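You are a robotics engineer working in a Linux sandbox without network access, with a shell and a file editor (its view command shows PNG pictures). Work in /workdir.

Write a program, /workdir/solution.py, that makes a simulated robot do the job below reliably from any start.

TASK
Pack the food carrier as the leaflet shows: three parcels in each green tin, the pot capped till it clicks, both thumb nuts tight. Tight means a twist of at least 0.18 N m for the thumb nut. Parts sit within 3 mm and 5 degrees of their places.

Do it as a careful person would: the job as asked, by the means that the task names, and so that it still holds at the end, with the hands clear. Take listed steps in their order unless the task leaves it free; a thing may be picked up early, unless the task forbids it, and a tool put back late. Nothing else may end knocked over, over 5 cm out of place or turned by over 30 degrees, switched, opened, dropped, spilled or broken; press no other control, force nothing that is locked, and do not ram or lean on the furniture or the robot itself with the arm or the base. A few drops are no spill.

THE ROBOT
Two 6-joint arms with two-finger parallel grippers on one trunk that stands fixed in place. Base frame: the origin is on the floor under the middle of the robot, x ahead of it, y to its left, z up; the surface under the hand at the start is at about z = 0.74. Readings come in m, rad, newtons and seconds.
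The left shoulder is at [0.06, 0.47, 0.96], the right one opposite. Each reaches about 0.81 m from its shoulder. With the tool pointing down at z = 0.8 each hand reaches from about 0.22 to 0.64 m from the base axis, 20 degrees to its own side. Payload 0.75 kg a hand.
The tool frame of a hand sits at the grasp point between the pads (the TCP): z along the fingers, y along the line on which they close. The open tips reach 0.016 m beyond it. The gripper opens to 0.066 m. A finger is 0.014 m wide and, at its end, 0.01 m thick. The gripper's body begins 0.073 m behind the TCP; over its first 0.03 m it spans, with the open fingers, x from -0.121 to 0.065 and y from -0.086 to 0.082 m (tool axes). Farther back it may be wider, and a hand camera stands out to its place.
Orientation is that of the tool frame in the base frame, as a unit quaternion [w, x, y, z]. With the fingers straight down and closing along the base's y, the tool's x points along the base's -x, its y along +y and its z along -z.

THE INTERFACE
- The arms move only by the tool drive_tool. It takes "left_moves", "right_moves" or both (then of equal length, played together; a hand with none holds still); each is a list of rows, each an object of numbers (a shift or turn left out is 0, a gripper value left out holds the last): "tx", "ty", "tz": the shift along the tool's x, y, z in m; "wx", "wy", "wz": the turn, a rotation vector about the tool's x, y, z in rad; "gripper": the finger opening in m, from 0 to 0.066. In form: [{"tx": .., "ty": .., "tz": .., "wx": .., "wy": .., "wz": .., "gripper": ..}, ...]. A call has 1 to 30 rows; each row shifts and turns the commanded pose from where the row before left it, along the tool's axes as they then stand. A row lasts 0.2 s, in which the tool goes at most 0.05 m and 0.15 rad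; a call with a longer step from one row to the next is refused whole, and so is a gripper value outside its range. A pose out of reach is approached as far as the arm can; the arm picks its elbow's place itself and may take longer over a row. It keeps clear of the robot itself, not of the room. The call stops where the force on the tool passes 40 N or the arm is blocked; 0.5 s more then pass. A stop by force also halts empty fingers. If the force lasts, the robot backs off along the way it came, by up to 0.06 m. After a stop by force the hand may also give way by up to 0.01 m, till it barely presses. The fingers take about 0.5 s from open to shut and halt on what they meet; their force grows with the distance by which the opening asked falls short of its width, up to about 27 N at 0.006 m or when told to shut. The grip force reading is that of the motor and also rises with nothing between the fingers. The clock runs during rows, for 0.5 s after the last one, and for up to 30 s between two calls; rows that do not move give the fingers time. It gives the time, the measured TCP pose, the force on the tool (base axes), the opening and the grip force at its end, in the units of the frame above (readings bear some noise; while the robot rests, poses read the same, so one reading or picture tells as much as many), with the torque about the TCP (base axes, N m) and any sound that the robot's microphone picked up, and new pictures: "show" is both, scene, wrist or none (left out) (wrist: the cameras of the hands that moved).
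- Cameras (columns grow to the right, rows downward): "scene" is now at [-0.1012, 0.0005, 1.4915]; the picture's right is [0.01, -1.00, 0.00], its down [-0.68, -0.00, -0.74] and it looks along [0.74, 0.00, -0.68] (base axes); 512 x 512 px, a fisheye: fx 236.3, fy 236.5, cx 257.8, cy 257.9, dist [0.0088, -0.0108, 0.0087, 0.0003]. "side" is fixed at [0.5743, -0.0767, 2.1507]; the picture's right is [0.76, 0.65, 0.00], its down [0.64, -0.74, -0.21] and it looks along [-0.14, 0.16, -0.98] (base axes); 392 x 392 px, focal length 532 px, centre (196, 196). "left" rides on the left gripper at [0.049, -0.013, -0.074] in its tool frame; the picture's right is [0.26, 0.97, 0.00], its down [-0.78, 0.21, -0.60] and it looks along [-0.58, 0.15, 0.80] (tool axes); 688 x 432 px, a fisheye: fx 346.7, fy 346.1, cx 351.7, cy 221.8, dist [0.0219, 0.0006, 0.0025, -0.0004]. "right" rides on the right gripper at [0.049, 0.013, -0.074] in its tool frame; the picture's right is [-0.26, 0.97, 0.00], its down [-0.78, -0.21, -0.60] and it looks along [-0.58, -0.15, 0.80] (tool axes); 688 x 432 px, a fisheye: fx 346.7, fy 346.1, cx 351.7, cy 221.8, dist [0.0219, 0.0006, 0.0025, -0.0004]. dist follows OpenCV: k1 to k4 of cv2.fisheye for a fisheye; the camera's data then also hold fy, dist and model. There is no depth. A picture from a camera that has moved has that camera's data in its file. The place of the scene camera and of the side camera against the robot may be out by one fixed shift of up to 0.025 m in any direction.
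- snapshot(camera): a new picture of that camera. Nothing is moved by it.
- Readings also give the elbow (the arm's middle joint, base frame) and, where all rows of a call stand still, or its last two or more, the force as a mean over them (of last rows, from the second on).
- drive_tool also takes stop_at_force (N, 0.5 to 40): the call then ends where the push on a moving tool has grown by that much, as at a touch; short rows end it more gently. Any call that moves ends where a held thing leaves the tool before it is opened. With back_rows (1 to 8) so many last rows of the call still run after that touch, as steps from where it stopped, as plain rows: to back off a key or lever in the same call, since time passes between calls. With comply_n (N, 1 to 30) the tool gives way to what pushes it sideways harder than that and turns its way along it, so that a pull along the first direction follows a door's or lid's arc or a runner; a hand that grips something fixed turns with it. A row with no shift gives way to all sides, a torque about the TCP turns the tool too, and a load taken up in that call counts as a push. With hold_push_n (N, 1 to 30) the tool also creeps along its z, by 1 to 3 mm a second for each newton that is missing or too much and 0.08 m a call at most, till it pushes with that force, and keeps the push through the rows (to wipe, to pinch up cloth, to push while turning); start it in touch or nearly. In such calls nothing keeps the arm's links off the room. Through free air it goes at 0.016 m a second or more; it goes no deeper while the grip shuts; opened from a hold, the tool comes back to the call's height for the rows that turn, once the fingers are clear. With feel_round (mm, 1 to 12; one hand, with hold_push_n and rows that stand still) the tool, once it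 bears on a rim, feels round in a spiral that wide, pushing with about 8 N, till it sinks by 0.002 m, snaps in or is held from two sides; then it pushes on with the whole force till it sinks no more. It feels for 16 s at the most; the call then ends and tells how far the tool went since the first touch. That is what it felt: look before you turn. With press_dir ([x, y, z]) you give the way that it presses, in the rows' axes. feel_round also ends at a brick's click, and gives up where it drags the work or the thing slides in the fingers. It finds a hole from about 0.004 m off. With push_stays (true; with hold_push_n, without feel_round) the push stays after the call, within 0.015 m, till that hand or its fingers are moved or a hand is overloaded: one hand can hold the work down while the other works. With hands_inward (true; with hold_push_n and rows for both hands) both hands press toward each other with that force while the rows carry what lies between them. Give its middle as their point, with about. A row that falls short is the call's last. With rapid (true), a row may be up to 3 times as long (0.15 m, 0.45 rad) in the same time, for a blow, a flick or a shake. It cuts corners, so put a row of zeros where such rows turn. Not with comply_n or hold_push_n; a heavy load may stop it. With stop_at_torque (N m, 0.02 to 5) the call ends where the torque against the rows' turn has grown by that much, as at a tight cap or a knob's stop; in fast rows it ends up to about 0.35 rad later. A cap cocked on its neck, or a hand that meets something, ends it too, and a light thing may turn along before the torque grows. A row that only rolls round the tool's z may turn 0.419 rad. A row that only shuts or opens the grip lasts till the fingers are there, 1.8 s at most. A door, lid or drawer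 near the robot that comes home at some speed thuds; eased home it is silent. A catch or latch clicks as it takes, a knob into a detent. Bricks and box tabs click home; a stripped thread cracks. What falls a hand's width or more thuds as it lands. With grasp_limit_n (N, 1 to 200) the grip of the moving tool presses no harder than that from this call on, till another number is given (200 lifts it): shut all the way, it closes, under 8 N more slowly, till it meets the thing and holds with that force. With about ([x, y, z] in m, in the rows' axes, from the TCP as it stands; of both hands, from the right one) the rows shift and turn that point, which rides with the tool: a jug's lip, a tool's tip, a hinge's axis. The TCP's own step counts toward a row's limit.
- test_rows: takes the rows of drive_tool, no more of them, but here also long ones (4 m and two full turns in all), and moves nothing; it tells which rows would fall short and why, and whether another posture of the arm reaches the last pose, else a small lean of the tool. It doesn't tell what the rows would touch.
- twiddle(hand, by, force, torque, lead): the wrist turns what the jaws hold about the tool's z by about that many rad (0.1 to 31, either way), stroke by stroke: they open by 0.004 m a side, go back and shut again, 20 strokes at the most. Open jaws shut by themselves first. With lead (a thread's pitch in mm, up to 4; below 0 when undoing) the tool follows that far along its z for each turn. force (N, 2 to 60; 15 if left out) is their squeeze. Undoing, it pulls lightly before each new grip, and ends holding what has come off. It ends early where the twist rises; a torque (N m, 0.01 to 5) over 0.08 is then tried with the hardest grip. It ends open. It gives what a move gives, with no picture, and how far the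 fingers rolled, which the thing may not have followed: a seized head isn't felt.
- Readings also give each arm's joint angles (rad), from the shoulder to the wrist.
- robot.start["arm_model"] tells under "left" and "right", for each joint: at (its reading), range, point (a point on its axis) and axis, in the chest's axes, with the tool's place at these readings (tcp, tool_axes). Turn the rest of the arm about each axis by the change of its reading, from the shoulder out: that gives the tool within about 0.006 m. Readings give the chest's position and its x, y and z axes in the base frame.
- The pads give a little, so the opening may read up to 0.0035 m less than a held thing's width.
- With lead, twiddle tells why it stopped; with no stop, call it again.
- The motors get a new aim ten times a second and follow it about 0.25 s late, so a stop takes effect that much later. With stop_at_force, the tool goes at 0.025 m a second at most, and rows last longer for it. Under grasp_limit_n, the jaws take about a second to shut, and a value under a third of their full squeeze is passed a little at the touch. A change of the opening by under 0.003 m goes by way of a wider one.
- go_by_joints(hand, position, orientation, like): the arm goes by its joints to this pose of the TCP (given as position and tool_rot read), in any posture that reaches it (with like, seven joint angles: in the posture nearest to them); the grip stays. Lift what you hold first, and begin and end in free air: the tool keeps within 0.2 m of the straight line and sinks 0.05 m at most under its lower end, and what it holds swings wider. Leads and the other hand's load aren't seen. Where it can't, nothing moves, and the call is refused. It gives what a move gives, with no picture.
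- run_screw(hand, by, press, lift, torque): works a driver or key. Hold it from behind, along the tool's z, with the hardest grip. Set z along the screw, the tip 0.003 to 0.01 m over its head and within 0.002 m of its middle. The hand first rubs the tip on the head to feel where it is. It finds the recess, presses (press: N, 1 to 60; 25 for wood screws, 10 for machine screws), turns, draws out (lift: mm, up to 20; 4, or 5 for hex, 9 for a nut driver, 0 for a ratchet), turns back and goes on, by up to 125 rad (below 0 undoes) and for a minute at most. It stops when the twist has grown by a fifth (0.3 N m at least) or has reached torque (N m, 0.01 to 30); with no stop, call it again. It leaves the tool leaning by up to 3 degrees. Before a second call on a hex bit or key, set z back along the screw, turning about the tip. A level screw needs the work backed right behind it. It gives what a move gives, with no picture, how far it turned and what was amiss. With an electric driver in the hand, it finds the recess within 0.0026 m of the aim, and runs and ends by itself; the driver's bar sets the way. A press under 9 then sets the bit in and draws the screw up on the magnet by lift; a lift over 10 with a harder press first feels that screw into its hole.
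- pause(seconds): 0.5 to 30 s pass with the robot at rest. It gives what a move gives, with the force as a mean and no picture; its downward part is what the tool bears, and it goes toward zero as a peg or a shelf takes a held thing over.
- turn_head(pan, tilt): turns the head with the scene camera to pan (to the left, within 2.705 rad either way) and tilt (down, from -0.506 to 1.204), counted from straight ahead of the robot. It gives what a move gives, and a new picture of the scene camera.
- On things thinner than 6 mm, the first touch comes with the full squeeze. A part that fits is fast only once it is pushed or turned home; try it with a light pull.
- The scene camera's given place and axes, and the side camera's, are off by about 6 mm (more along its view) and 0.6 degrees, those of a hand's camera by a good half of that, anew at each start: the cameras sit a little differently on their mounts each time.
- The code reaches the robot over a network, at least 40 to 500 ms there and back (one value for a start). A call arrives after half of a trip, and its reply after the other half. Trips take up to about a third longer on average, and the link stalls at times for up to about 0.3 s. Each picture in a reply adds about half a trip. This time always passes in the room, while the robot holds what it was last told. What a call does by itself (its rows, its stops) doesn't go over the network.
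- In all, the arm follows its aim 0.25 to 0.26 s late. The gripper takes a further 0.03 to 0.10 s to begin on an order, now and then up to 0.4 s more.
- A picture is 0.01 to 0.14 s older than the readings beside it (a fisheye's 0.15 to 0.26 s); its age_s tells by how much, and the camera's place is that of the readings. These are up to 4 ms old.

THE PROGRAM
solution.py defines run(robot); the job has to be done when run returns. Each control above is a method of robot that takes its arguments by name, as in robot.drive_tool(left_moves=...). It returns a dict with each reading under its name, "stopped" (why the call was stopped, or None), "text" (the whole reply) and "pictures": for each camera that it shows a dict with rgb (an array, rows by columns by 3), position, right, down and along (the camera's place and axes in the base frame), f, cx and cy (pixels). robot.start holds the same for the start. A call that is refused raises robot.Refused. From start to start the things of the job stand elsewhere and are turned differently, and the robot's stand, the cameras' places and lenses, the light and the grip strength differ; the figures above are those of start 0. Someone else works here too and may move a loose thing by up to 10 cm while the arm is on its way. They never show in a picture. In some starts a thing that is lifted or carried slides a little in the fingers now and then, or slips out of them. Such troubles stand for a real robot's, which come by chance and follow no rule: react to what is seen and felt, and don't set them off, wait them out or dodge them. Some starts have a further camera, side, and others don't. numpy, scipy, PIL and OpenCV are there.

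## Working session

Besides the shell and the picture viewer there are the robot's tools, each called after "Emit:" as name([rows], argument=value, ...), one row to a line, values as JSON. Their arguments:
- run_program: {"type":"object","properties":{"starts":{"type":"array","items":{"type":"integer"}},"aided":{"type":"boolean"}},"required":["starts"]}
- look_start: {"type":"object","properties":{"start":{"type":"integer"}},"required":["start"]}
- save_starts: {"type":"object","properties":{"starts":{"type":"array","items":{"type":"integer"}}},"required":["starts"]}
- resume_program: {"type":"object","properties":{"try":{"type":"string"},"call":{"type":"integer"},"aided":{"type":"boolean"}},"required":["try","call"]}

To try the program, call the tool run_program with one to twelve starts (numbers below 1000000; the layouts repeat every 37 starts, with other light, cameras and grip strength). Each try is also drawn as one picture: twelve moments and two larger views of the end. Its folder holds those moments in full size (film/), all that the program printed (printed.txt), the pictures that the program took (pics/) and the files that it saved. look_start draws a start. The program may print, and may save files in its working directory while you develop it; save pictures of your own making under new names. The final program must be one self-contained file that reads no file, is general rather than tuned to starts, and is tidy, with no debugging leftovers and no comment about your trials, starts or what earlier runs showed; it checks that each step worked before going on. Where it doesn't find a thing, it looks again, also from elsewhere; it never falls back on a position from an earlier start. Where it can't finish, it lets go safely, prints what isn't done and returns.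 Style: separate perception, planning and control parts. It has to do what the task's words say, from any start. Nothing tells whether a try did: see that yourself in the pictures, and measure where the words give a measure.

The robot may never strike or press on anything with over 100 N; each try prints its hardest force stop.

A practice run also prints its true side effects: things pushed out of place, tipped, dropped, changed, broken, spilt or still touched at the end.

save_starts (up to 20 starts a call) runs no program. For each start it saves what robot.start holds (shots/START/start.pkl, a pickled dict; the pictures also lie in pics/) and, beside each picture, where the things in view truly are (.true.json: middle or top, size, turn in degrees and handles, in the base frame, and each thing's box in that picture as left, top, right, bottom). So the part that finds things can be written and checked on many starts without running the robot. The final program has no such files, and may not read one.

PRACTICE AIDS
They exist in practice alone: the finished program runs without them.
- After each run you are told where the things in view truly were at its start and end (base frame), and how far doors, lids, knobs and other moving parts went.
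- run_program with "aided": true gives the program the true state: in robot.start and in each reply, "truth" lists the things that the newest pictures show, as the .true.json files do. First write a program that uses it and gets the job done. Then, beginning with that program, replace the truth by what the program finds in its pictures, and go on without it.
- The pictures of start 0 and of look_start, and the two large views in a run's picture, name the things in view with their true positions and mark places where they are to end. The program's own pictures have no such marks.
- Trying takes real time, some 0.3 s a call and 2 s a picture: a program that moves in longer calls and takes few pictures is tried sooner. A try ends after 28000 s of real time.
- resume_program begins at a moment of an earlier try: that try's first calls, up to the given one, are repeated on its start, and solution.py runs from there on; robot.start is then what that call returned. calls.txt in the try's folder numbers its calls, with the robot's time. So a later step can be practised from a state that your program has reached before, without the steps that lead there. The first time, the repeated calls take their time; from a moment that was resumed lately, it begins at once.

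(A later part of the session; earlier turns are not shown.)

```bash
cd /workdir; ls -la src dev; cat src/a_head.py src/b_dims.py src/k_chain.py
```

```text
dev:
total 568
drwxr-xr-x 2 agent agent   4096 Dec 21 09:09 .
drwxr-xr-x 9 agent agent   4096 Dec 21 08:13 ..
-rw-r--r-- 1 agent agent    629 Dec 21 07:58 a3.py
-rw-r--r-- 1 agent agent   3126 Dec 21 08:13 arm0.py
-rw-r--r-- 1 agent agent   3588 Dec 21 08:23 arm1.py
-rw-r--r-- 1 agent agent   2645 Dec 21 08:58 ba.py
-rw-r--r-- 1 agent agent   1961 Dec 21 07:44 base.py
-rw-r--r-- 1 agent agent   2933 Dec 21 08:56 box.py
-rw-r--r-- 1 agent agent   3376 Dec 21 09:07 data.py
-rw-r--r-- 1 agent agent   3313 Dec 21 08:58 dims.py
-rw-r--r-- 1 agent agent    893 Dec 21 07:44 e1.py
-rw-r--r-- 1 agent agent   2097 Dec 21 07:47 e2.py
-rw-r--r-- 1 agent agent   2726 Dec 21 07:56 e3.py
-rw-r--r-- 1 agent agent   1402 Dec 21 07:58 e4.py
-rw-r--r-- 1 agent agent 287006 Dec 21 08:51 errs.pkl
-rw-r--r-- 1 agent agent   3871 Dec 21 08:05 fing.py
-rw-r--r-- 1 agent agent   2117 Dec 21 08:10 fing2.py
-rw-r--r-- 1 agent agent    224 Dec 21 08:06 finger.npy
-rw-r--r-- 1 agent agent    224 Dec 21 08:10 finger2.npy
-rw-r--r-- 1 agent agent   2352 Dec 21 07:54 fitkin.py
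-rw-r--r-- 1 agent agent   1299 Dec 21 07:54 kin.py
-rw-r--r-- 1 agent agent   1151 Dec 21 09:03 lay.py
-rw-r--r-- 1 agent agent    740 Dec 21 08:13 log.py
-rw-r--r-- 1 agent agent   1535 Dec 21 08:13 model0.py
-rw-r--r-- 1 agent agent   6901 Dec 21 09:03 ref_009_start0.pkl
-rw-r--r-- 1 agent agent   6741 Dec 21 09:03 ref_009_start10.pkl
-rw-r--r-- 1 agent agent   6741 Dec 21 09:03 ref_009_start13.pkl
-rw-r--r-- 1 agent agent   7061 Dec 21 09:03 ref_009_start16.pkl
-rw-r--r-- 1 agent agent   7061 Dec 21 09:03 ref_009_start17.pkl
-rw-r--r-- 1 agent agent   7061 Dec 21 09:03 ref_009_start19.pkl
-rw-r--r-- 1 agent agent   6741 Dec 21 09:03 ref_009_start2.pkl
-rw-r--r-- 1 agent agent   6901 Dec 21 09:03 ref_009_start4.pkl
-rw-r--r-- 1 agent agent   6581 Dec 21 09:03 ref_009_start5.pkl
-rw-r--r-- 1 agent agent   6901 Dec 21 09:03 ref_009_start7.pkl
-rw-r--r-- 1 agent agent   6901 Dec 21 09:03 ref_009_start9.pkl
-rw-r--r-- 1 agent agent   4157 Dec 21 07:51 sfm.py
-rw-r--r-- 1 agent agent   3459 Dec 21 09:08 sv_009_start0.pkl
-rw-r--r-- 1 agent agent   3459 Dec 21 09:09 sv_009_start10.pkl
-rw-r--r-- 1 agent agent   3459 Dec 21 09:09 sv_009_start13.pkl
-rw-r--r-- 1 agent agent   3787 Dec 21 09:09 sv_009_start16.pkl
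-rw-r--r-- 1 agent agent   3619 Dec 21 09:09 sv_009_start17.pkl
-rw-r--r-- 1 agent agent   3459 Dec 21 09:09 sv_009_start19.pkl
-rw-r--r-- 1 agent agent   3459 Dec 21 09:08 sv_009_start2.pkl
-rw-r--r-- 1 agent agent   3459 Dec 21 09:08 sv_009_start4.pkl
-rw-r--r-- 1 agent agent   3459 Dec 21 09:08 sv_009_start5.pkl
-rw-r--r-- 1 agent agent   3459 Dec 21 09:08 sv_009_start7.pkl
-rw-r--r-- 1 agent agent   3623 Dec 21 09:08 sv_009_start9.pkl
-rw-r--r-- 1 agent agent    512 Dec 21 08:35 t1.py
-rw-r--r-- 1 agent agent    687 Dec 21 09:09 t10.py
-rw-r--r-- 1 agent agent    484 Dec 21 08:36 t2.py
-rw-r--r-- 1 agent agent   1455 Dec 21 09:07 t3.py
-rw-r--r-- 1 agent agent    415 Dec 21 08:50 t4.py
-rw-r--r-- 1 agent agent   1033 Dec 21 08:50 t5.py
-rw-r--r-- 1 agent agent   1929 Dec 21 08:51 t6.py
-rw-r--r-- 1 agent agent    757 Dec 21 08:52 t7.py
-rw-r--r-- 1 agent agent   1225 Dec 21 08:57 t8.py
-rw-r--r-- 1 agent agent    808 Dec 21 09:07 t9.py
-rw-r--r-- 1 agent agent   1125 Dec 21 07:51 util.py
-rw-r--r-- 1 agent agent   1428 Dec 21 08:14 x1.py
-rw-r--r-- 1 agent agent   2384 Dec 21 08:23 x2.py

src:
total 64
drwxr-xr-x 2 agent agent 4096 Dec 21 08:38 .
drwxr-xr-x 9 agent agent 4096 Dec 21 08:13 ..
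-rw-r--r-- 1 agent agent 2678 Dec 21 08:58 a_head.py
-rw-r--r-- 1 agent agent 1357 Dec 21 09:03 b_dims.py
-rw-r--r-- 1 agent agent 5594 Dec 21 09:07 c_pictures.py
-rw-r--r-- 1 agent agent 5853 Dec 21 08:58 d_outlines.py
-rw-r--r-- 1 agent agent 8847 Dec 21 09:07 e_fit.py
-rw-r--r-- 1 agent agent 5967 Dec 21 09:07 f_detect.py
-rw-r--r-- 1 agent agent 5618 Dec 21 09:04 g_chart.py
-rw-r--r-- 1 agent agent 3201 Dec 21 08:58 k_chain.py
"""Packs the food carrier: tins, parcels, pot, cap, lid and thumb nuts, in the leaflet's order.

Poses are 4x4 matrices in the base frame; lengths are in m and angles in rad.
"""
import itertools
from dataclasses import dataclass, field

import cv2
import numpy as np
from scipy.signal import fftconvolve
from scipy.spatial.transform import Rotation

MM = 0.001
DEG = np.pi / 180
UP = np.array([0.0, 0.0, 1.0])


# ======================================================================================
# Geometry
# ======================================================================================

def turn(rotvec):
    """Rotation matrix of a rotation vector."""
    return cv2.Rodrigues(np.asarray(rotvec, float))[0]


def rotvec_of(matrix):
    skew = np.array([matrix[2, 1] - matrix[1, 2], matrix[0, 2] - matrix[2, 0], matrix[1, 0] - matrix[0, 1]]) / 2
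    cosine, sine = (np.trace(matrix[:3, :3]) - 1) / 2, np.linalg.norm(skew) + 1e-15
    return skew * np.arctan2(sine, cosine) / sine if cosine > 0 else Rotation.from_matrix(matrix[:3, :3]).as_rotvec()


def pose(position=(0, 0, 0), rotation=None):
    out = np.eye(4)
    out[:3, 3] = position
    if rotation is not None:
        out[:3, :3] = rotation
    return out


def upright(x, y, z, yaw=0.0):
    return pose((x, y, z), turn(UP * yaw))


def inverse(p):
    return pose(-p[:3, :3].T @ p[:3, 3], p[:3, :3].T)


def apply(p, points):
    return np.asarray(points, float) @ p[:3, :3].T + p[:3, 3]


def shifted(p, shift):
    return pose(p[:3, 3] + shift, p[:3, :3])


def raised(p, height):
    return shifted(p, UP * height)


def at_height(p, z):
    return raised(p, z - p[2, 3])


def nudged(p, step):
    """The pose shifted by step[:3] and turned about its own origin by step[3:], in the outer axes."""
    return pose(p[:3, 3] + step[:3], turn(step[3:]) @ p[:3, :3])


def difference(a, b):
    """The step that nudges pose b onto pose a."""
    return np.r_[a[:3, 3] - b[:3, 3], rotvec_of(a[:3, :3] @ b[:3, :3].T)]


def yaw_of(p):
    return np.arctan2(p[1, 0], p[0, 0])


def tilt_of(p):
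    return np.arccos(min(1.0, abs(p[2, 2])))


def wrapped(angle, period=2 * np.pi):
    return (angle + period / 2) % period - period / 2


def unit(v):
    return v / (np.linalg.norm(v, axis=-1, keepdims=True) + 1e-12)


def heading(angle):
    angle = np.asarray(angle, float)
    return np.stack([np.cos(angle), np.sin(angle), 0 * angle], -1)


def tool_down(position, yaw=0.0, pitch=0.0):
    """A tool pose with the fingers down; the hand's camera looks along the yaw, and a pitch swings the tips that way."""
    return pose(position, turn(UP * yaw) @ turn((0, -pitch, 0)) @ np.diag([-1.0, 1.0, -1.0]))


# ======================================================================================
# The parts. Each has its origin in the middle of its foot and its x along its length.
# ======================================================================================

TABLE_Z = 0.74


@dataclass
class Size:
    bead_r: float = 65.16 * MM
    bead_z: float = 35.56 * MM
    bead_t: float = 1.96 * MM
    lid_bead_r: float = 65.82 * MM
    lid_bead_z: float = 3.24 * MM
    lid_bead_t: float = 1.78 * MM
    rod_x: float = 79.04 * MM
    ear_r: float = 9.37 * MM
    hole_r: float = 4.28 * MM
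    ear_z: float = 28.97 * MM
    lid_ear_z: float = 2.78 * MM
    plate_r: float = 69.64 * MM
    plate_z: float = 5.39 * MM
    tab_x: float = 91.65 * MM
    tab_y: float = 11.63 * MM
    rod_z: float = 137.80 * MM
    tip_r: float = 1.96 * MM
    rod_r: float = 3.00 * MM
    nut_r: float = 13.11 * MM
    nut_z: float = 15.13 * MM
    bore_r: float = 3.41 * MM
    cap_r: float = 27.53 * MM
    cap_z: float = 8.72 * MM
    pot_r: float = 24.49 * MM
    pot_z: float = 24.88 * MM
    pot_foot_r: float = 21.00 * MM
    paste_r: float = 22.06 * MM
    paste_z: float = 22.88 * MM
    parcel_x: float = 31.85 * MM
    parcel_y: float = 13.69 * MM
    parcel_z: float = 14.29 * MM
    parcel_end: float = 2.08 * MM
    parcel_round: float = 2.65 * MM


S = Size()


# ======================================================================================
# The arms' kinematics
# ======================================================================================

class Estimate:
    """A pose that is fitted to pictures, with where it is expected and how far off that may be."""

    def __init__(self, expected, spread):
        self.pose = expected
        self.expect(expected, spread)

    def expect(self, expected, spread):
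        self.expected, self.spread = expected, np.array(spread, float)

    def error(self):
        return difference(self.pose, self.expected)

    def move(self, step):
        self.pose = nudged(self.pose, step)


class JointOffsets:
    """How far the joints truly stand from their readings."""

    def __init__(self):
        self.angles, self.spread = np.zeros(6), np.array([0.8, 0.4, 0.4, 2.5, 2.0, 3.0]) * DEG

    def error(self):
        return self.angles

    def move(self, step):
        self.angles = self.angles + step


class Chain:
    """One arm as the robot's own model has it, and how the true arm differs from that."""

    def __init__(self, model, chest):
        self.used = [j for j, axis in enumerate(model['axis']) if np.any(axis)]
        self.rest = np.array(model['at'])[self.used]
        self.limits = np.array(model['range'])[self.used]
        self.points = apply(chest, np.array(model['point'])[self.used])
        self.axes = unit(np.array(model['axis'])[self.used]) @ chest[:3, :3].T
        self.tool = chest @ pose(model['tcp'], Rotation.from_matrix(np.array(model['tool_axes']).T).as_matrix())
        self.shoulder = self.points[1]
        self.offsets = JointOffsets()
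        self.base = Estimate(pose(self.shoulder), [6 * MM, 2.5 * MM, 3 * MM, 0.25 * DEG, 0.35 * DEG, 0.01 * DEG])

    def forward(self, joints):
        """The tool's pose as the robot reads it, and its Jacobian."""
        rotation, shift = np.eye(3), np.zeros(3)
        points, axes = np.empty((6, 3)), np.empty((6, 3))
        for j, angle in enumerate(joints - self.rest):
            points[j], axes[j] = rotation @ self.points[j] + shift, rotation @ self.axes[j]
            rotation = rotation @ turn(self.axes[j] * angle)
            shift = points[j] - rotation @ self.points[j]
        tool = pose(shift, rotation) @ self.tool
        return tool, np.vstack([np.cross(axes, tool[:3, 3] - points).T, axes.T])

    def true_forward(self, joints):
        """Where the tool truly is at these readings, and its Jacobian."""
        tool, jacobian = self.forward(joints + self.offsets.angles)
        return self.base.pose @ shifted(tool, -self.shoulder), jacobian

    def solve(self, target, seed):
        """The readings near the seed at which the tool truly has this pose, or None."""
        joints = seed.copy()
        for _ in range(30):
            tool, jacobian = self.true_forward(joints)
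            error = difference(target, tool)
            if np.abs(error).max() < 1e-6:
                return joints
            step = np.linalg.solve(jacobian.T @ jacobian + 1e-7 * np.eye(6), jacobian.T @ error)
            joints = joints + step * min(1.0, 0.5 / np.abs(step).max())
        return None
```

```bash
cd /workdir; cat src/c_pictures.py src/d_outlines.py src/e_fit.py
```

```text
# ======================================================================================
# Perception: pictures
# ======================================================================================

class Lens:
    """A fisheye lens."""

    def __init__(self, data):
        self.focal = np.array([data['f'], data.get('fy', data['f'])])
        self.centre = np.array([data['cx'], data['cy']])
        self.dist = np.array(data['dist'], float)
        self.size = np.array(data['rgb'].shape[1::-1])

    def stretch(self, angle):
        (k1, k2, k3, k4), square = self.dist, angle * angle
        return 1 + square * (k1 + square * (k2 + square * (k3 + square * k4)))

    def pixels(self, points):
        radius = np.hypot(points[..., 0], points[..., 1]) + 1e-12
        angle = np.minimum(np.arctan2(radius, points[..., 2]), 1.6)
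        return self.centre + self.focal * points[..., :2] * (angle * self.stretch(angle) / radius)[..., None]

    def rays(self, pixels):
        flat = (pixels - self.centre) / self.focal
        radius = angle = np.linalg.norm(flat, axis=-1, keepdims=True) + 1e-12
        for _ in range(5):
            angle = radius / self.stretch(angle)
        return np.concatenate([flat * np.sin(angle) / radius, np.cos(angle)], -1)


class HandCamera:
    """The camera on one hand, with all that has to be learnt before its pictures can be measured."""

    def __init__(self, chain, data, joints):
        self.chain, self.lens = chain, Lens(data)
        axes = Rotation.from_matrix(np.array([data['right'], data['down'], data['along']]).T).as_matrix()
        self.mount = Estimate(inverse(chain.forward(joints)[0]) @ pose(data['position'], axes), [3 * MM] * 3 + [0.35 * DEG] * 3)
        self.table_colours = []


class Picture:
    """A hand camera's picture, in colours balanced so that the table is a neutral grey of 1."""

    CHANNELS = {'bright': (1 / 3, 1 / 3, 1 / 3), 'dark': (-1 / 3, -1 / 3, -1 / 3), 'navy': (0, -1, 1), 'not navy': (0, 1, -1),
                'yellow': (0.5, 0.5, -1), 'brass': (0.7, 0.6, -1), 'red': (1, -1, 0)}

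    def __init__(self, camera, rgb, joints, opening):
        self.camera, self.lens, self.joints, self.opening = camera, camera.lens, joints, opening
        self.wobble = Estimate(pose(), [0.25 * MM] * 3 + [0.05 * DEG] * 3)
        self._arm_state = (None, None)
        self.rgb = np.ascontiguousarray(rgb)
        self.white = self._table_colour()
        self.blocked = self._black_things()

    def _table_colour(self):
        """The exposure comes from this picture, the colour cast from all of this camera's."""
        grid = np.stack(np.meshgrid(*(np.arange(0, n, 6) for n in self.lens.size)), -1).reshape(-1, 2)
        spots, colours = self.on_plane(grid, TABLE_Z), self.rgb[grid[:, 1], grid[:, 0]] + 1.0
        likely = (spots[:, 0] > 0.2) & (spots[:, 0] < 0.7) & (np.abs(spots[:, 1]) < 0.6)
        likely &= (colours.min(1) > 55) & (colours.max(1) < 1.45 * colours.min(1))
        known = self.camera.table_colours
        if likely.sum() > 300:
            logs = np.log(colours[likely])
            mode = np.median(logs, 0)
            for _ in range(4):
                off = logs - mode
                closeness = np.exp(-off.var(1) / 0.03 ** 2 - (off.mean(1) / 0.25) ** 2)
                mode = closeness @ logs / closeness.sum()
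            known.append(np.exp(mode))
            usual = np.median(known, 0)
            return usual * np.clip(np.exp(mode).mean() / usual.mean(), 0.75, 1.3)
        return np.median(known, 0) if known else np.full(3, 128.0)

    def _black_things(self):
        """Where fingers, arms or the lid's handle hide what lies behind them."""
        colour = self.colours(1.5)
        top, low = colour.max(2), colour.min(2)
        black = ((top < 0.5) & (top - low < 0.05 + 0.15 * top)).astype(np.uint8)
        black = cv2.morphologyEx(black, cv2.MORPH_OPEN, np.ones((5, 5), np.uint8))
        black[[0, -1]] = black[:, [0, -1]] = 1
        return cv2.dilate(black, np.ones((7, 7), np.uint8)) > 0

    def colours(self, blur=0.7):
        return cv2.GaussianBlur(self.rgb.astype(np.float32), (0, 0), blur) / self.white.astype(np.float32)

    def arm_state(self):
        """The tool's true pose and the arm's Jacobian."""
        chain = self.camera.chain
        key = chain.offsets.angles.tobytes() + chain.base.pose.tobytes()
        if self._arm_state[0] != key:
            self._arm_state = (key, chain.true_forward(self.joints))
        return self._arm_state[1]

    @property
    def tool(self):
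        return nudged(self.arm_state()[0], self.wobble.error())

    @property
    def eye(self):
        return self.tool @ self.camera.mount.pose

    def project(self, points):
        return self.lens.pixels(apply(inverse(self.eye), points))

    def looks_down_on(self, point):
        way = point - self.eye[:3, 3]
        return np.hypot(way[0], way[1]) < -1.5 * way[2]

    def on_plane(self, pixels, z):
        eye = self.eye
        rays = self.lens.rays(np.asarray(pixels, float)) @ eye[:3, :3].T
        return eye[:3, 3] + rays * ((z - eye[2, 3]) / np.minimum(rays[..., 2:], -1e-3))

    def sample(self, pixels):
        """Balanced colours at these pixels, and whether each can be seen."""
        colours = cv2.remap(self.rgb, pixels.astype(np.float32), None, cv2.INTER_LINEAR) / self.white
        return np.minimum(colours, 255 / self.white.max()), self.clear(pixels)

    def clear(self, pixels):
        spots = np.clip(np.rint(pixels), 0, self.lens.size - 1).astype(int)
        return ~self.blocked[spots[..., 1], spots[..., 0]]


# ======================================================================================
# Perception: the outlines that the parts show to a camera
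# ======================================================================================

@dataclass
class Curve:
    """An edge of a part. Seen from the camera, the channel is higher on the left of the tangents."""
    name: str
    points: np.ndarray
    tangents: np.ndarray
    channel: str
    contrast: float
    reach: float = 1.0

    def only(self, keep):
        return Curve(self.name, self.points[keep], self.tangents[keep], self.channel, self.contrast, self.reach)


def circle(radius, z, count, x=0.0):
    angles = (np.arange(count) + 0.5) * 2 * np.pi / count
    return heading(angles) * radius + (x, 0, z), heading(angles + np.pi / 2)


def segment(start, end, count):
    return np.linspace(start, end, count), np.tile(unit(np.subtract(end, start)), (count, 1))


def joined(*pieces):
    return tuple(np.vstack(part) for part in zip(*pieces))


def flanks(points, tangents, radius, eye):
    """The two outlines of a tube: the one on its right, and the one on its left, which runs backward."""
    side = unit(np.cross(tangents, eye - points)) * radius
    return (points + side, tangents), (points - side, -tangents)


def silhouette(cloud, eye, count):
    """The outline of a convex body that is given by points on it."""
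    ahead = unit(cloud.mean(0) - eye)
    right = unit(np.cross(ahead, (0.3, 1.0, 0.0)))
    rays = cloud - eye
    flat = rays @ np.array([right, np.cross(right, ahead)]).T / (rays @ ahead)[:, None]
    order = cv2.convexHull((flat * 1000).astype(np.float32), returnPoints=False)[:, 0]
    order = np.r_[order, order[0]]
    way = np.r_[0, np.cumsum(np.linalg.norm(np.diff(flat[order], axis=0), axis=1))]

    def along(shares):
        return np.stack([np.interp(shares % 1 * way[-1], way, cloud[order, c]) for c in range(3)], -1)

    shares = np.arange(count) / count
    return along(shares), unit(along(shares + 0.3 / count) - along(shares - 0.3 / count))


def hidden_by_drum(points, eye, radius, top, x=0.0):
    """Whether an upright cylinder with this top stands between the points and the eye."""
    shares = np.clip((top - points[:, 2]) / (eye[2] - points[:, 2]), 0, 1)
    way = points[:, None] + (eye - points)[:, None] * (shares[:, None] * np.linspace(0.2, 1, 8))[..., None]
    return (np.hypot(way[..., 0] - x, way[..., 1]) < radius).any(1) & (shares > 0)


def rim_curves(eye, radius, z, thickness):
    outer, inner = flanks(*circle(radius, z, 90), thickness, eye)
    return [Curve('rim', *inner, 'navy', 0.12), Curve('rim outside', *outer, 'navy', 0.08, 2.5 * MM)]


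def ear_curves(eye, z, rim_r, rim_z):
    curves = []
    for x in (-S.rod_x, S.rod_x):
        points, tangents = circle(S.hole_r, z, 14, x)
        for curve in (Curve('ear', *circle(S.ear_r, z, 28, x), 'bright', 0.1, 3 * MM), Curve('hole', points, -tangents, 'bright', 0.1, 2 * MM)):
            free = np.abs(curve.points[:, 0]) > S.rod_x - 5.5 * MM
            curves.append(curve.only(free & ~hidden_by_drum(curve.points, eye, rim_r + 1.5 * MM, rim_z)))
    return curves


def tin_outline(eye):
    return rim_curves(eye, S.bead_r, S.bead_z, S.bead_t) + ear_curves(eye, S.ear_z, S.bead_r + S.bead_t, S.bead_z + S.bead_t)


def lid_outline(eye):
    return rim_curves(eye, S.lid_bead_r, S.lid_bead_z, S.lid_bead_t) + ear_curves(eye, S.lid_ear_z, S.lid_bead_r + S.lid_bead_t, S.lid_bead_z + S.lid_bead_t)


def frame_outline(eye):
    plate = Curve('rim', *circle(S.plate_r, S.plate_z, 90), 'bright', 0.1)
    curves = [plate.only(np.abs(plate.points[:, 1]) > S.tab_y + 3 * MM)]
    near, far, y, z = S.plate_r + 3 * MM, S.tab_x, S.tab_y, S.plate_z
    tab = joined(segment((near, -y, z), (far - 2 * MM, -y, z), 7), segment((far, 2 * MM - y, z), (far, y - 2 * MM, z), 7),
                 segment((far - 2 * MM, y, z), (near, y, z), 7))
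    for side in (-1, 1):
        curves.append(Curve('tab', *(part * (side, side, 1) for part in tab), 'bright', 0.1, 4 * MM))
        curves.append(Curve('tip', *circle(S.tip_r, S.rod_z, 14, side * S.rod_x), 'bright', 0.15, 2 * MM))
    return curves


def nut_outline(eye):
    points, tangents = circle(S.bore_r, S.nut_z, 12)
    return [Curve('rim', *circle(S.nut_r, S.nut_z, 48), 'brass', 0.2), Curve('bore', points, -tangents, 'bright', 0.2, 2 * MM)]


def cap_outline(eye):
    return [Curve('rim', *circle(S.cap_r, S.cap_z, 60), 'red', 0.2)]


def pot_outline(eye):
    return [Curve('rim', *circle(S.pot_r, S.pot_z, 60), 'bright', 0.12), Curve('paste', *circle(S.paste_r, S.paste_z, 30), 'red', 0.2)]


def parcel_outline(eye):
    """A parcel is a pillow: full in the middle, thin at its ends."""
    cloud = []
    for along in np.linspace(-1, 1, 11):
        half = S.parcel_z / 2 - (S.parcel_z / 2 - S.parcel_end) * along ** 4
        for angle in np.linspace(0, 2 * np.pi, 16, endpoint=False):
            cloud.append((along * S.parcel_x, np.sign(np.cos(angle)) * (S.parcel_y - S.parcel_round) + S.parcel_round * np.cos(angle),
                          S.parcel_z / 2 + half * np.sin(angle)))
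    return [Curve('rim', *silhouette(np.array(cloud), eye, 64), 'yellow', 0.1)]


# One finger's tip edge and the two edges that run back from it, in the tool's axes with y counted from the pad.
FINGER_EDGES = np.array([(13.9, 14.1, -12.0), (8.9, 0.1, 15.9), (-1.2, -0.1, 15.2), (-17.7, 4.4, -30.0)]) * MM


def finger_outline(opening):
    corners = FINGER_EDGES + (0, opening / 2, 0)
    points, tangents = joined(*(segment(a + (b - a) * margin, b - (b - a) * margin, 10)
                                for a, b, margin in zip(corners, corners[1:], (0.08, 0.22, 0.08))))
    mirror = np.array([1, -1, 1])
    return [Curve('finger', *joined((points, tangents), (points * mirror, -tangents * mirror)), 'dark', 0.25)]


# ======================================================================================
# Perception: fitting outlines to pictures
# ======================================================================================

ON_TABLE = np.array([30 * MM, 30 * MM, 0.3 * MM, 0.1 * DEG, 0.1 * DEG, 30 * DEG])
ON_TABLE_OR_TRAY = np.array([30 * MM, 30 * MM, 3 * MM, 0.1 * DEG, 0.1 * DEG, 30 * DEG])
ROUGHLY_ON_TABLE = np.array([30 * MM, 30 * MM, 20 * MM, 4 * DEG, 4 * DEG, 30 * DEG])


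class Thing(Estimate):
    """A part, and where it is believed to be."""

    def __init__(self, kind, expected, spread=ON_TABLE):
        super().__init__(expected, spread)
        self.kind = kind

    @property
    def position(self):
        return self.pose[:3, 3]

    def curves(self, picture, names=None):
        eye = apply(inverse(self.pose), picture.eye[:3, 3])
        return [c for c in self.kind.outline(eye) if len(c.points) and (names is None or c.name in names)]


def edge_profiles(picture, placed, curve, steps):
    """The fall of the curve's channel across it, at these steps along its normals in the picture."""
    spots = picture.project(apply(placed, curve.points))
    ahead = unit(picture.project(apply(placed, curve.points + curve.tangents * 0.1 * MM)) - spots)
    normals = ahead[:, ::-1] * (-1, 1)
    wide = np.r_[steps[0] - 1, steps[0] - 0.5, steps, steps[-1] + 0.5, steps[-1] + 1]
    colours, clear = picture.sample(spots[:, None] + normals[:, None] * wide[None, :, None])
    values = colours @ np.array(Picture.CHANNELS[curve.channel])
    if curve.name == 'finger':
        return spots, normals, (values[:, :-4] - values[:, 4:]) * (values[:, :-4] > -0.6) / (0.5 - values[:, :-4])
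    return spots, normals, np.where(clear[:, 2:-2], values[:, :-4] - values[:, 4:], np.nan)


class Sighting:
    """The edges of a thing as one picture shows them. Without a thing, those of the camera's own fingers."""

    EDGE_NOISE, EDGE_BIAS = 0.6, 0.3

    def __init__(self, picture, thing=None, names=None):
        self.picture, self.thing, self.names = picture, thing, names

    @property
    def placed(self):
        return self.thing.pose if self.thing else self.picture.tool

    def measure(self, reach):
        """Looks for each edge up to so many pixels from where it should be."""
        picture, placed = self.picture, self.placed
        curves = self.thing.curves(picture, self.names) if self.thing else finger_outline(picture.opening)
        found, eye = [], picture.eye[:3, 3]
        for group, curve in enumerate(curves):
            span = min(reach, max(2.0, curve.reach * picture.lens.focal[0] / np.linalg.norm(apply(placed, curve.points[0]) - eye)))
            steps = np.arange(-np.ceil(span) - 1, np.ceil(span) + 1.1, 0.5)
            spots, normals, falls = edge_profiles(picture, placed, curve, steps)
            rows, visible = np.arange(len(spots)), np.isfinite(falls[:, len(steps) // 2])
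            best = 2 + np.argmax(np.nan_to_num(falls * (1 - 0.4 * (steps / (span + 1)) ** 2))[:, 2:-2], 1)
            around = np.stack([falls[rows, best + k] for k in (-2, 0, 2)])
            low, peak, high = np.nan_to_num(around)
            good = np.isfinite(around).all(0) & (peak > curve.contrast / 2) & (peak >= low) & (peak >= high)
            offsets = steps[best] + np.clip((high - low) / (2 * (2 * peak - low - high) + 1e-9), -0.5, 0.5)
            weights = good * np.clip(peak / curve.contrast, 0, 1) ** 2
            found.append((curve.points, spots + normals * offsets[:, None], normals, weights, visible,
                          np.full(len(rows), group), np.full(len(rows), curve.name)))
        self.points, self.spots, self.normals, self.weights, self.visible, self.groups, self.labels = (np.concatenate(f) for f in zip(*found))

    def misses(self):
        """How many pixels each edge should lie outside of where it was seen."""
        return ((self.picture.project(apply(self.placed, self.points)) - self.spots) * self.normals).sum(1)

    def support(self, *names, within=1.5):
        """The share of these edges that fit, among all of them and among those in view."""
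        chosen = np.isin(self.labels, names or ('rim',))
        fitting = (chosen & (self.weights > 0.25) & (np.abs(self.misses()) < within)).sum()
        return fitting / max(chosen.sum(), 1), fitting / max((chosen & self.visible).sum(), 1)

    def verdict(self):
        """1 if the picture shows the thing where it is believed to be, -1 if it shows that it isn't there, else 0."""
        self.measure(3)
        of_all, of_visible = self.support(within=2.0)
        if of_all > 0.4 and of_visible > 0.65:
            return 1
        return -1 if of_visible < 0.35 and self.visible[self.labels == 'rim'].mean() > 0.6 else 0

    def equations(self, tolerance):
        """The normal equations for a step of the thing; each curve may look a little fat or thin as a whole."""
        picture, placed = self.picture, self.placed
        points = apply(placed, self.points)
        pixels = picture.project(points[:, None] + np.eye(4, 3) * 1e-5)
        slopes = ((pixels[:, :3] - pixels[:, 3:]) * self.normals[:, None]).sum(2) / 1e-5
        misses = ((pixels[:, 3] - self.spots) * self.normals).sum(1)
        weights = self.weights / (1 + (misses / tolerance) ** 2) ** 2 / (self.EDGE_NOISE * max(1, tolerance / 2)) ** 2
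        rows = np.c_[slopes, np.cross(points - placed[:3, 3], slopes), misses]
        normal = rows.T @ (rows * weights[:, None])
        for group in np.unique(self.groups):
            share = weights * (self.groups == group)
            normal -= np.outer(share @ rows, share @ rows) / (share.sum() + self.EDGE_BIAS ** -2)
        return normal[:6, :6], normal[:6, 6]

    def links(self):
        """For each estimate that matters here, the step of the thing that would look like its own step."""
        picture, origin = self.picture, self.placed[:3, 3]
        tool, jacobian = picture.arm_state()

        def seen_from(pivot):
            matrix = -np.eye(6)
            matrix[:3, 3:] = np.cross(np.eye(3), origin - pivot)
            return matrix

        links = [(picture.camera.mount, seen_from(picture.eye[:3, 3]) @ np.kron(np.eye(2), tool[:3, :3]))]
        if self.thing:
            at_tool = seen_from(tool[:3, 3])
            chain = picture.camera.chain
            links += [(self.thing, np.eye(6)), (picture.wobble, at_tool), (chain.offsets, at_tool @ jacobian), (chain.base, seen_from(chain.shoulder))]
        return links


def adjust(sightings, free, tolerance, rounds=3):
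    """Moves the free estimates so that the measured edges fit. Returns their remaining uncertainty."""
    place = {id(estimate): slice(6 * k, 6 * k + 6) for k, estimate in enumerate(free)}
    trust = np.concatenate([estimate.spread for estimate in free]) ** -2.0
    for _ in range(rounds):
        matrix, slope = np.diag(trust), trust * np.concatenate([estimate.error() for estimate in free])
        for sighting in sightings:
            normal, pull = sighting.equations(tolerance)
            links = [(place[id(estimate)], link) for estimate, link in sighting.links() if id(estimate) in place]
            for rows, left in links:
                slope[rows] += left.T @ pull
                for columns, right in links:
                    matrix[rows, columns] += left.T @ normal @ right
        step = -np.linalg.solve(matrix, slope)
        for estimate in free:
            estimate.move(step[place[id(estimate)]])
    return np.sqrt(np.diag(np.linalg.inv(matrix))).reshape(-1, 6)


def fit(sightings, free, reaches=(10, 5, 3, 3)):
    """Measures and adjusts in turn, looking less and less far."""
    for reach in reaches:
        for sighting in sightings:
            sighting.measure(reach)
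        doubt = adjust(sightings, free, max(1.2, reach * 0.6) if reach > 3 else 1.2)
    return doubt


def find_yaw(thing, pictures):
    """Turns a round thing to where its ears or tabs show best. Returns how well they stand out."""
    angles = np.arange(0, np.pi, 2 * DEG)
    scores, counts = np.zeros(len(angles)), np.zeros(len(angles))
    for picture in pictures:
        eye = picture.eye[:3, 3]
        for k, angle in enumerate(angles):
            placed = thing.pose @ upright(0, 0, 0, angle)
            curves = [c for c in thing.kind.outline(apply(inverse(placed), eye)) if c.name in thing.kind.yaw_marks]
            merged = Curve('', *joined(*((c.points, c.tangents) for c in curves)), 'bright', 0.1)
            falls = edge_profiles(picture, placed, merged, np.arange(-1, 1.1, 0.5))[2].mean(1)
            scores[k] += np.nansum(np.tanh(falls / merged.contrast))
            counts[k] += np.isfinite(falls).sum()
    scores /= counts + 20
    thing.pose = thing.expected = thing.pose @ upright(0, 0, 0, angles[np.argmax(scores)])
    return scores.max()
```

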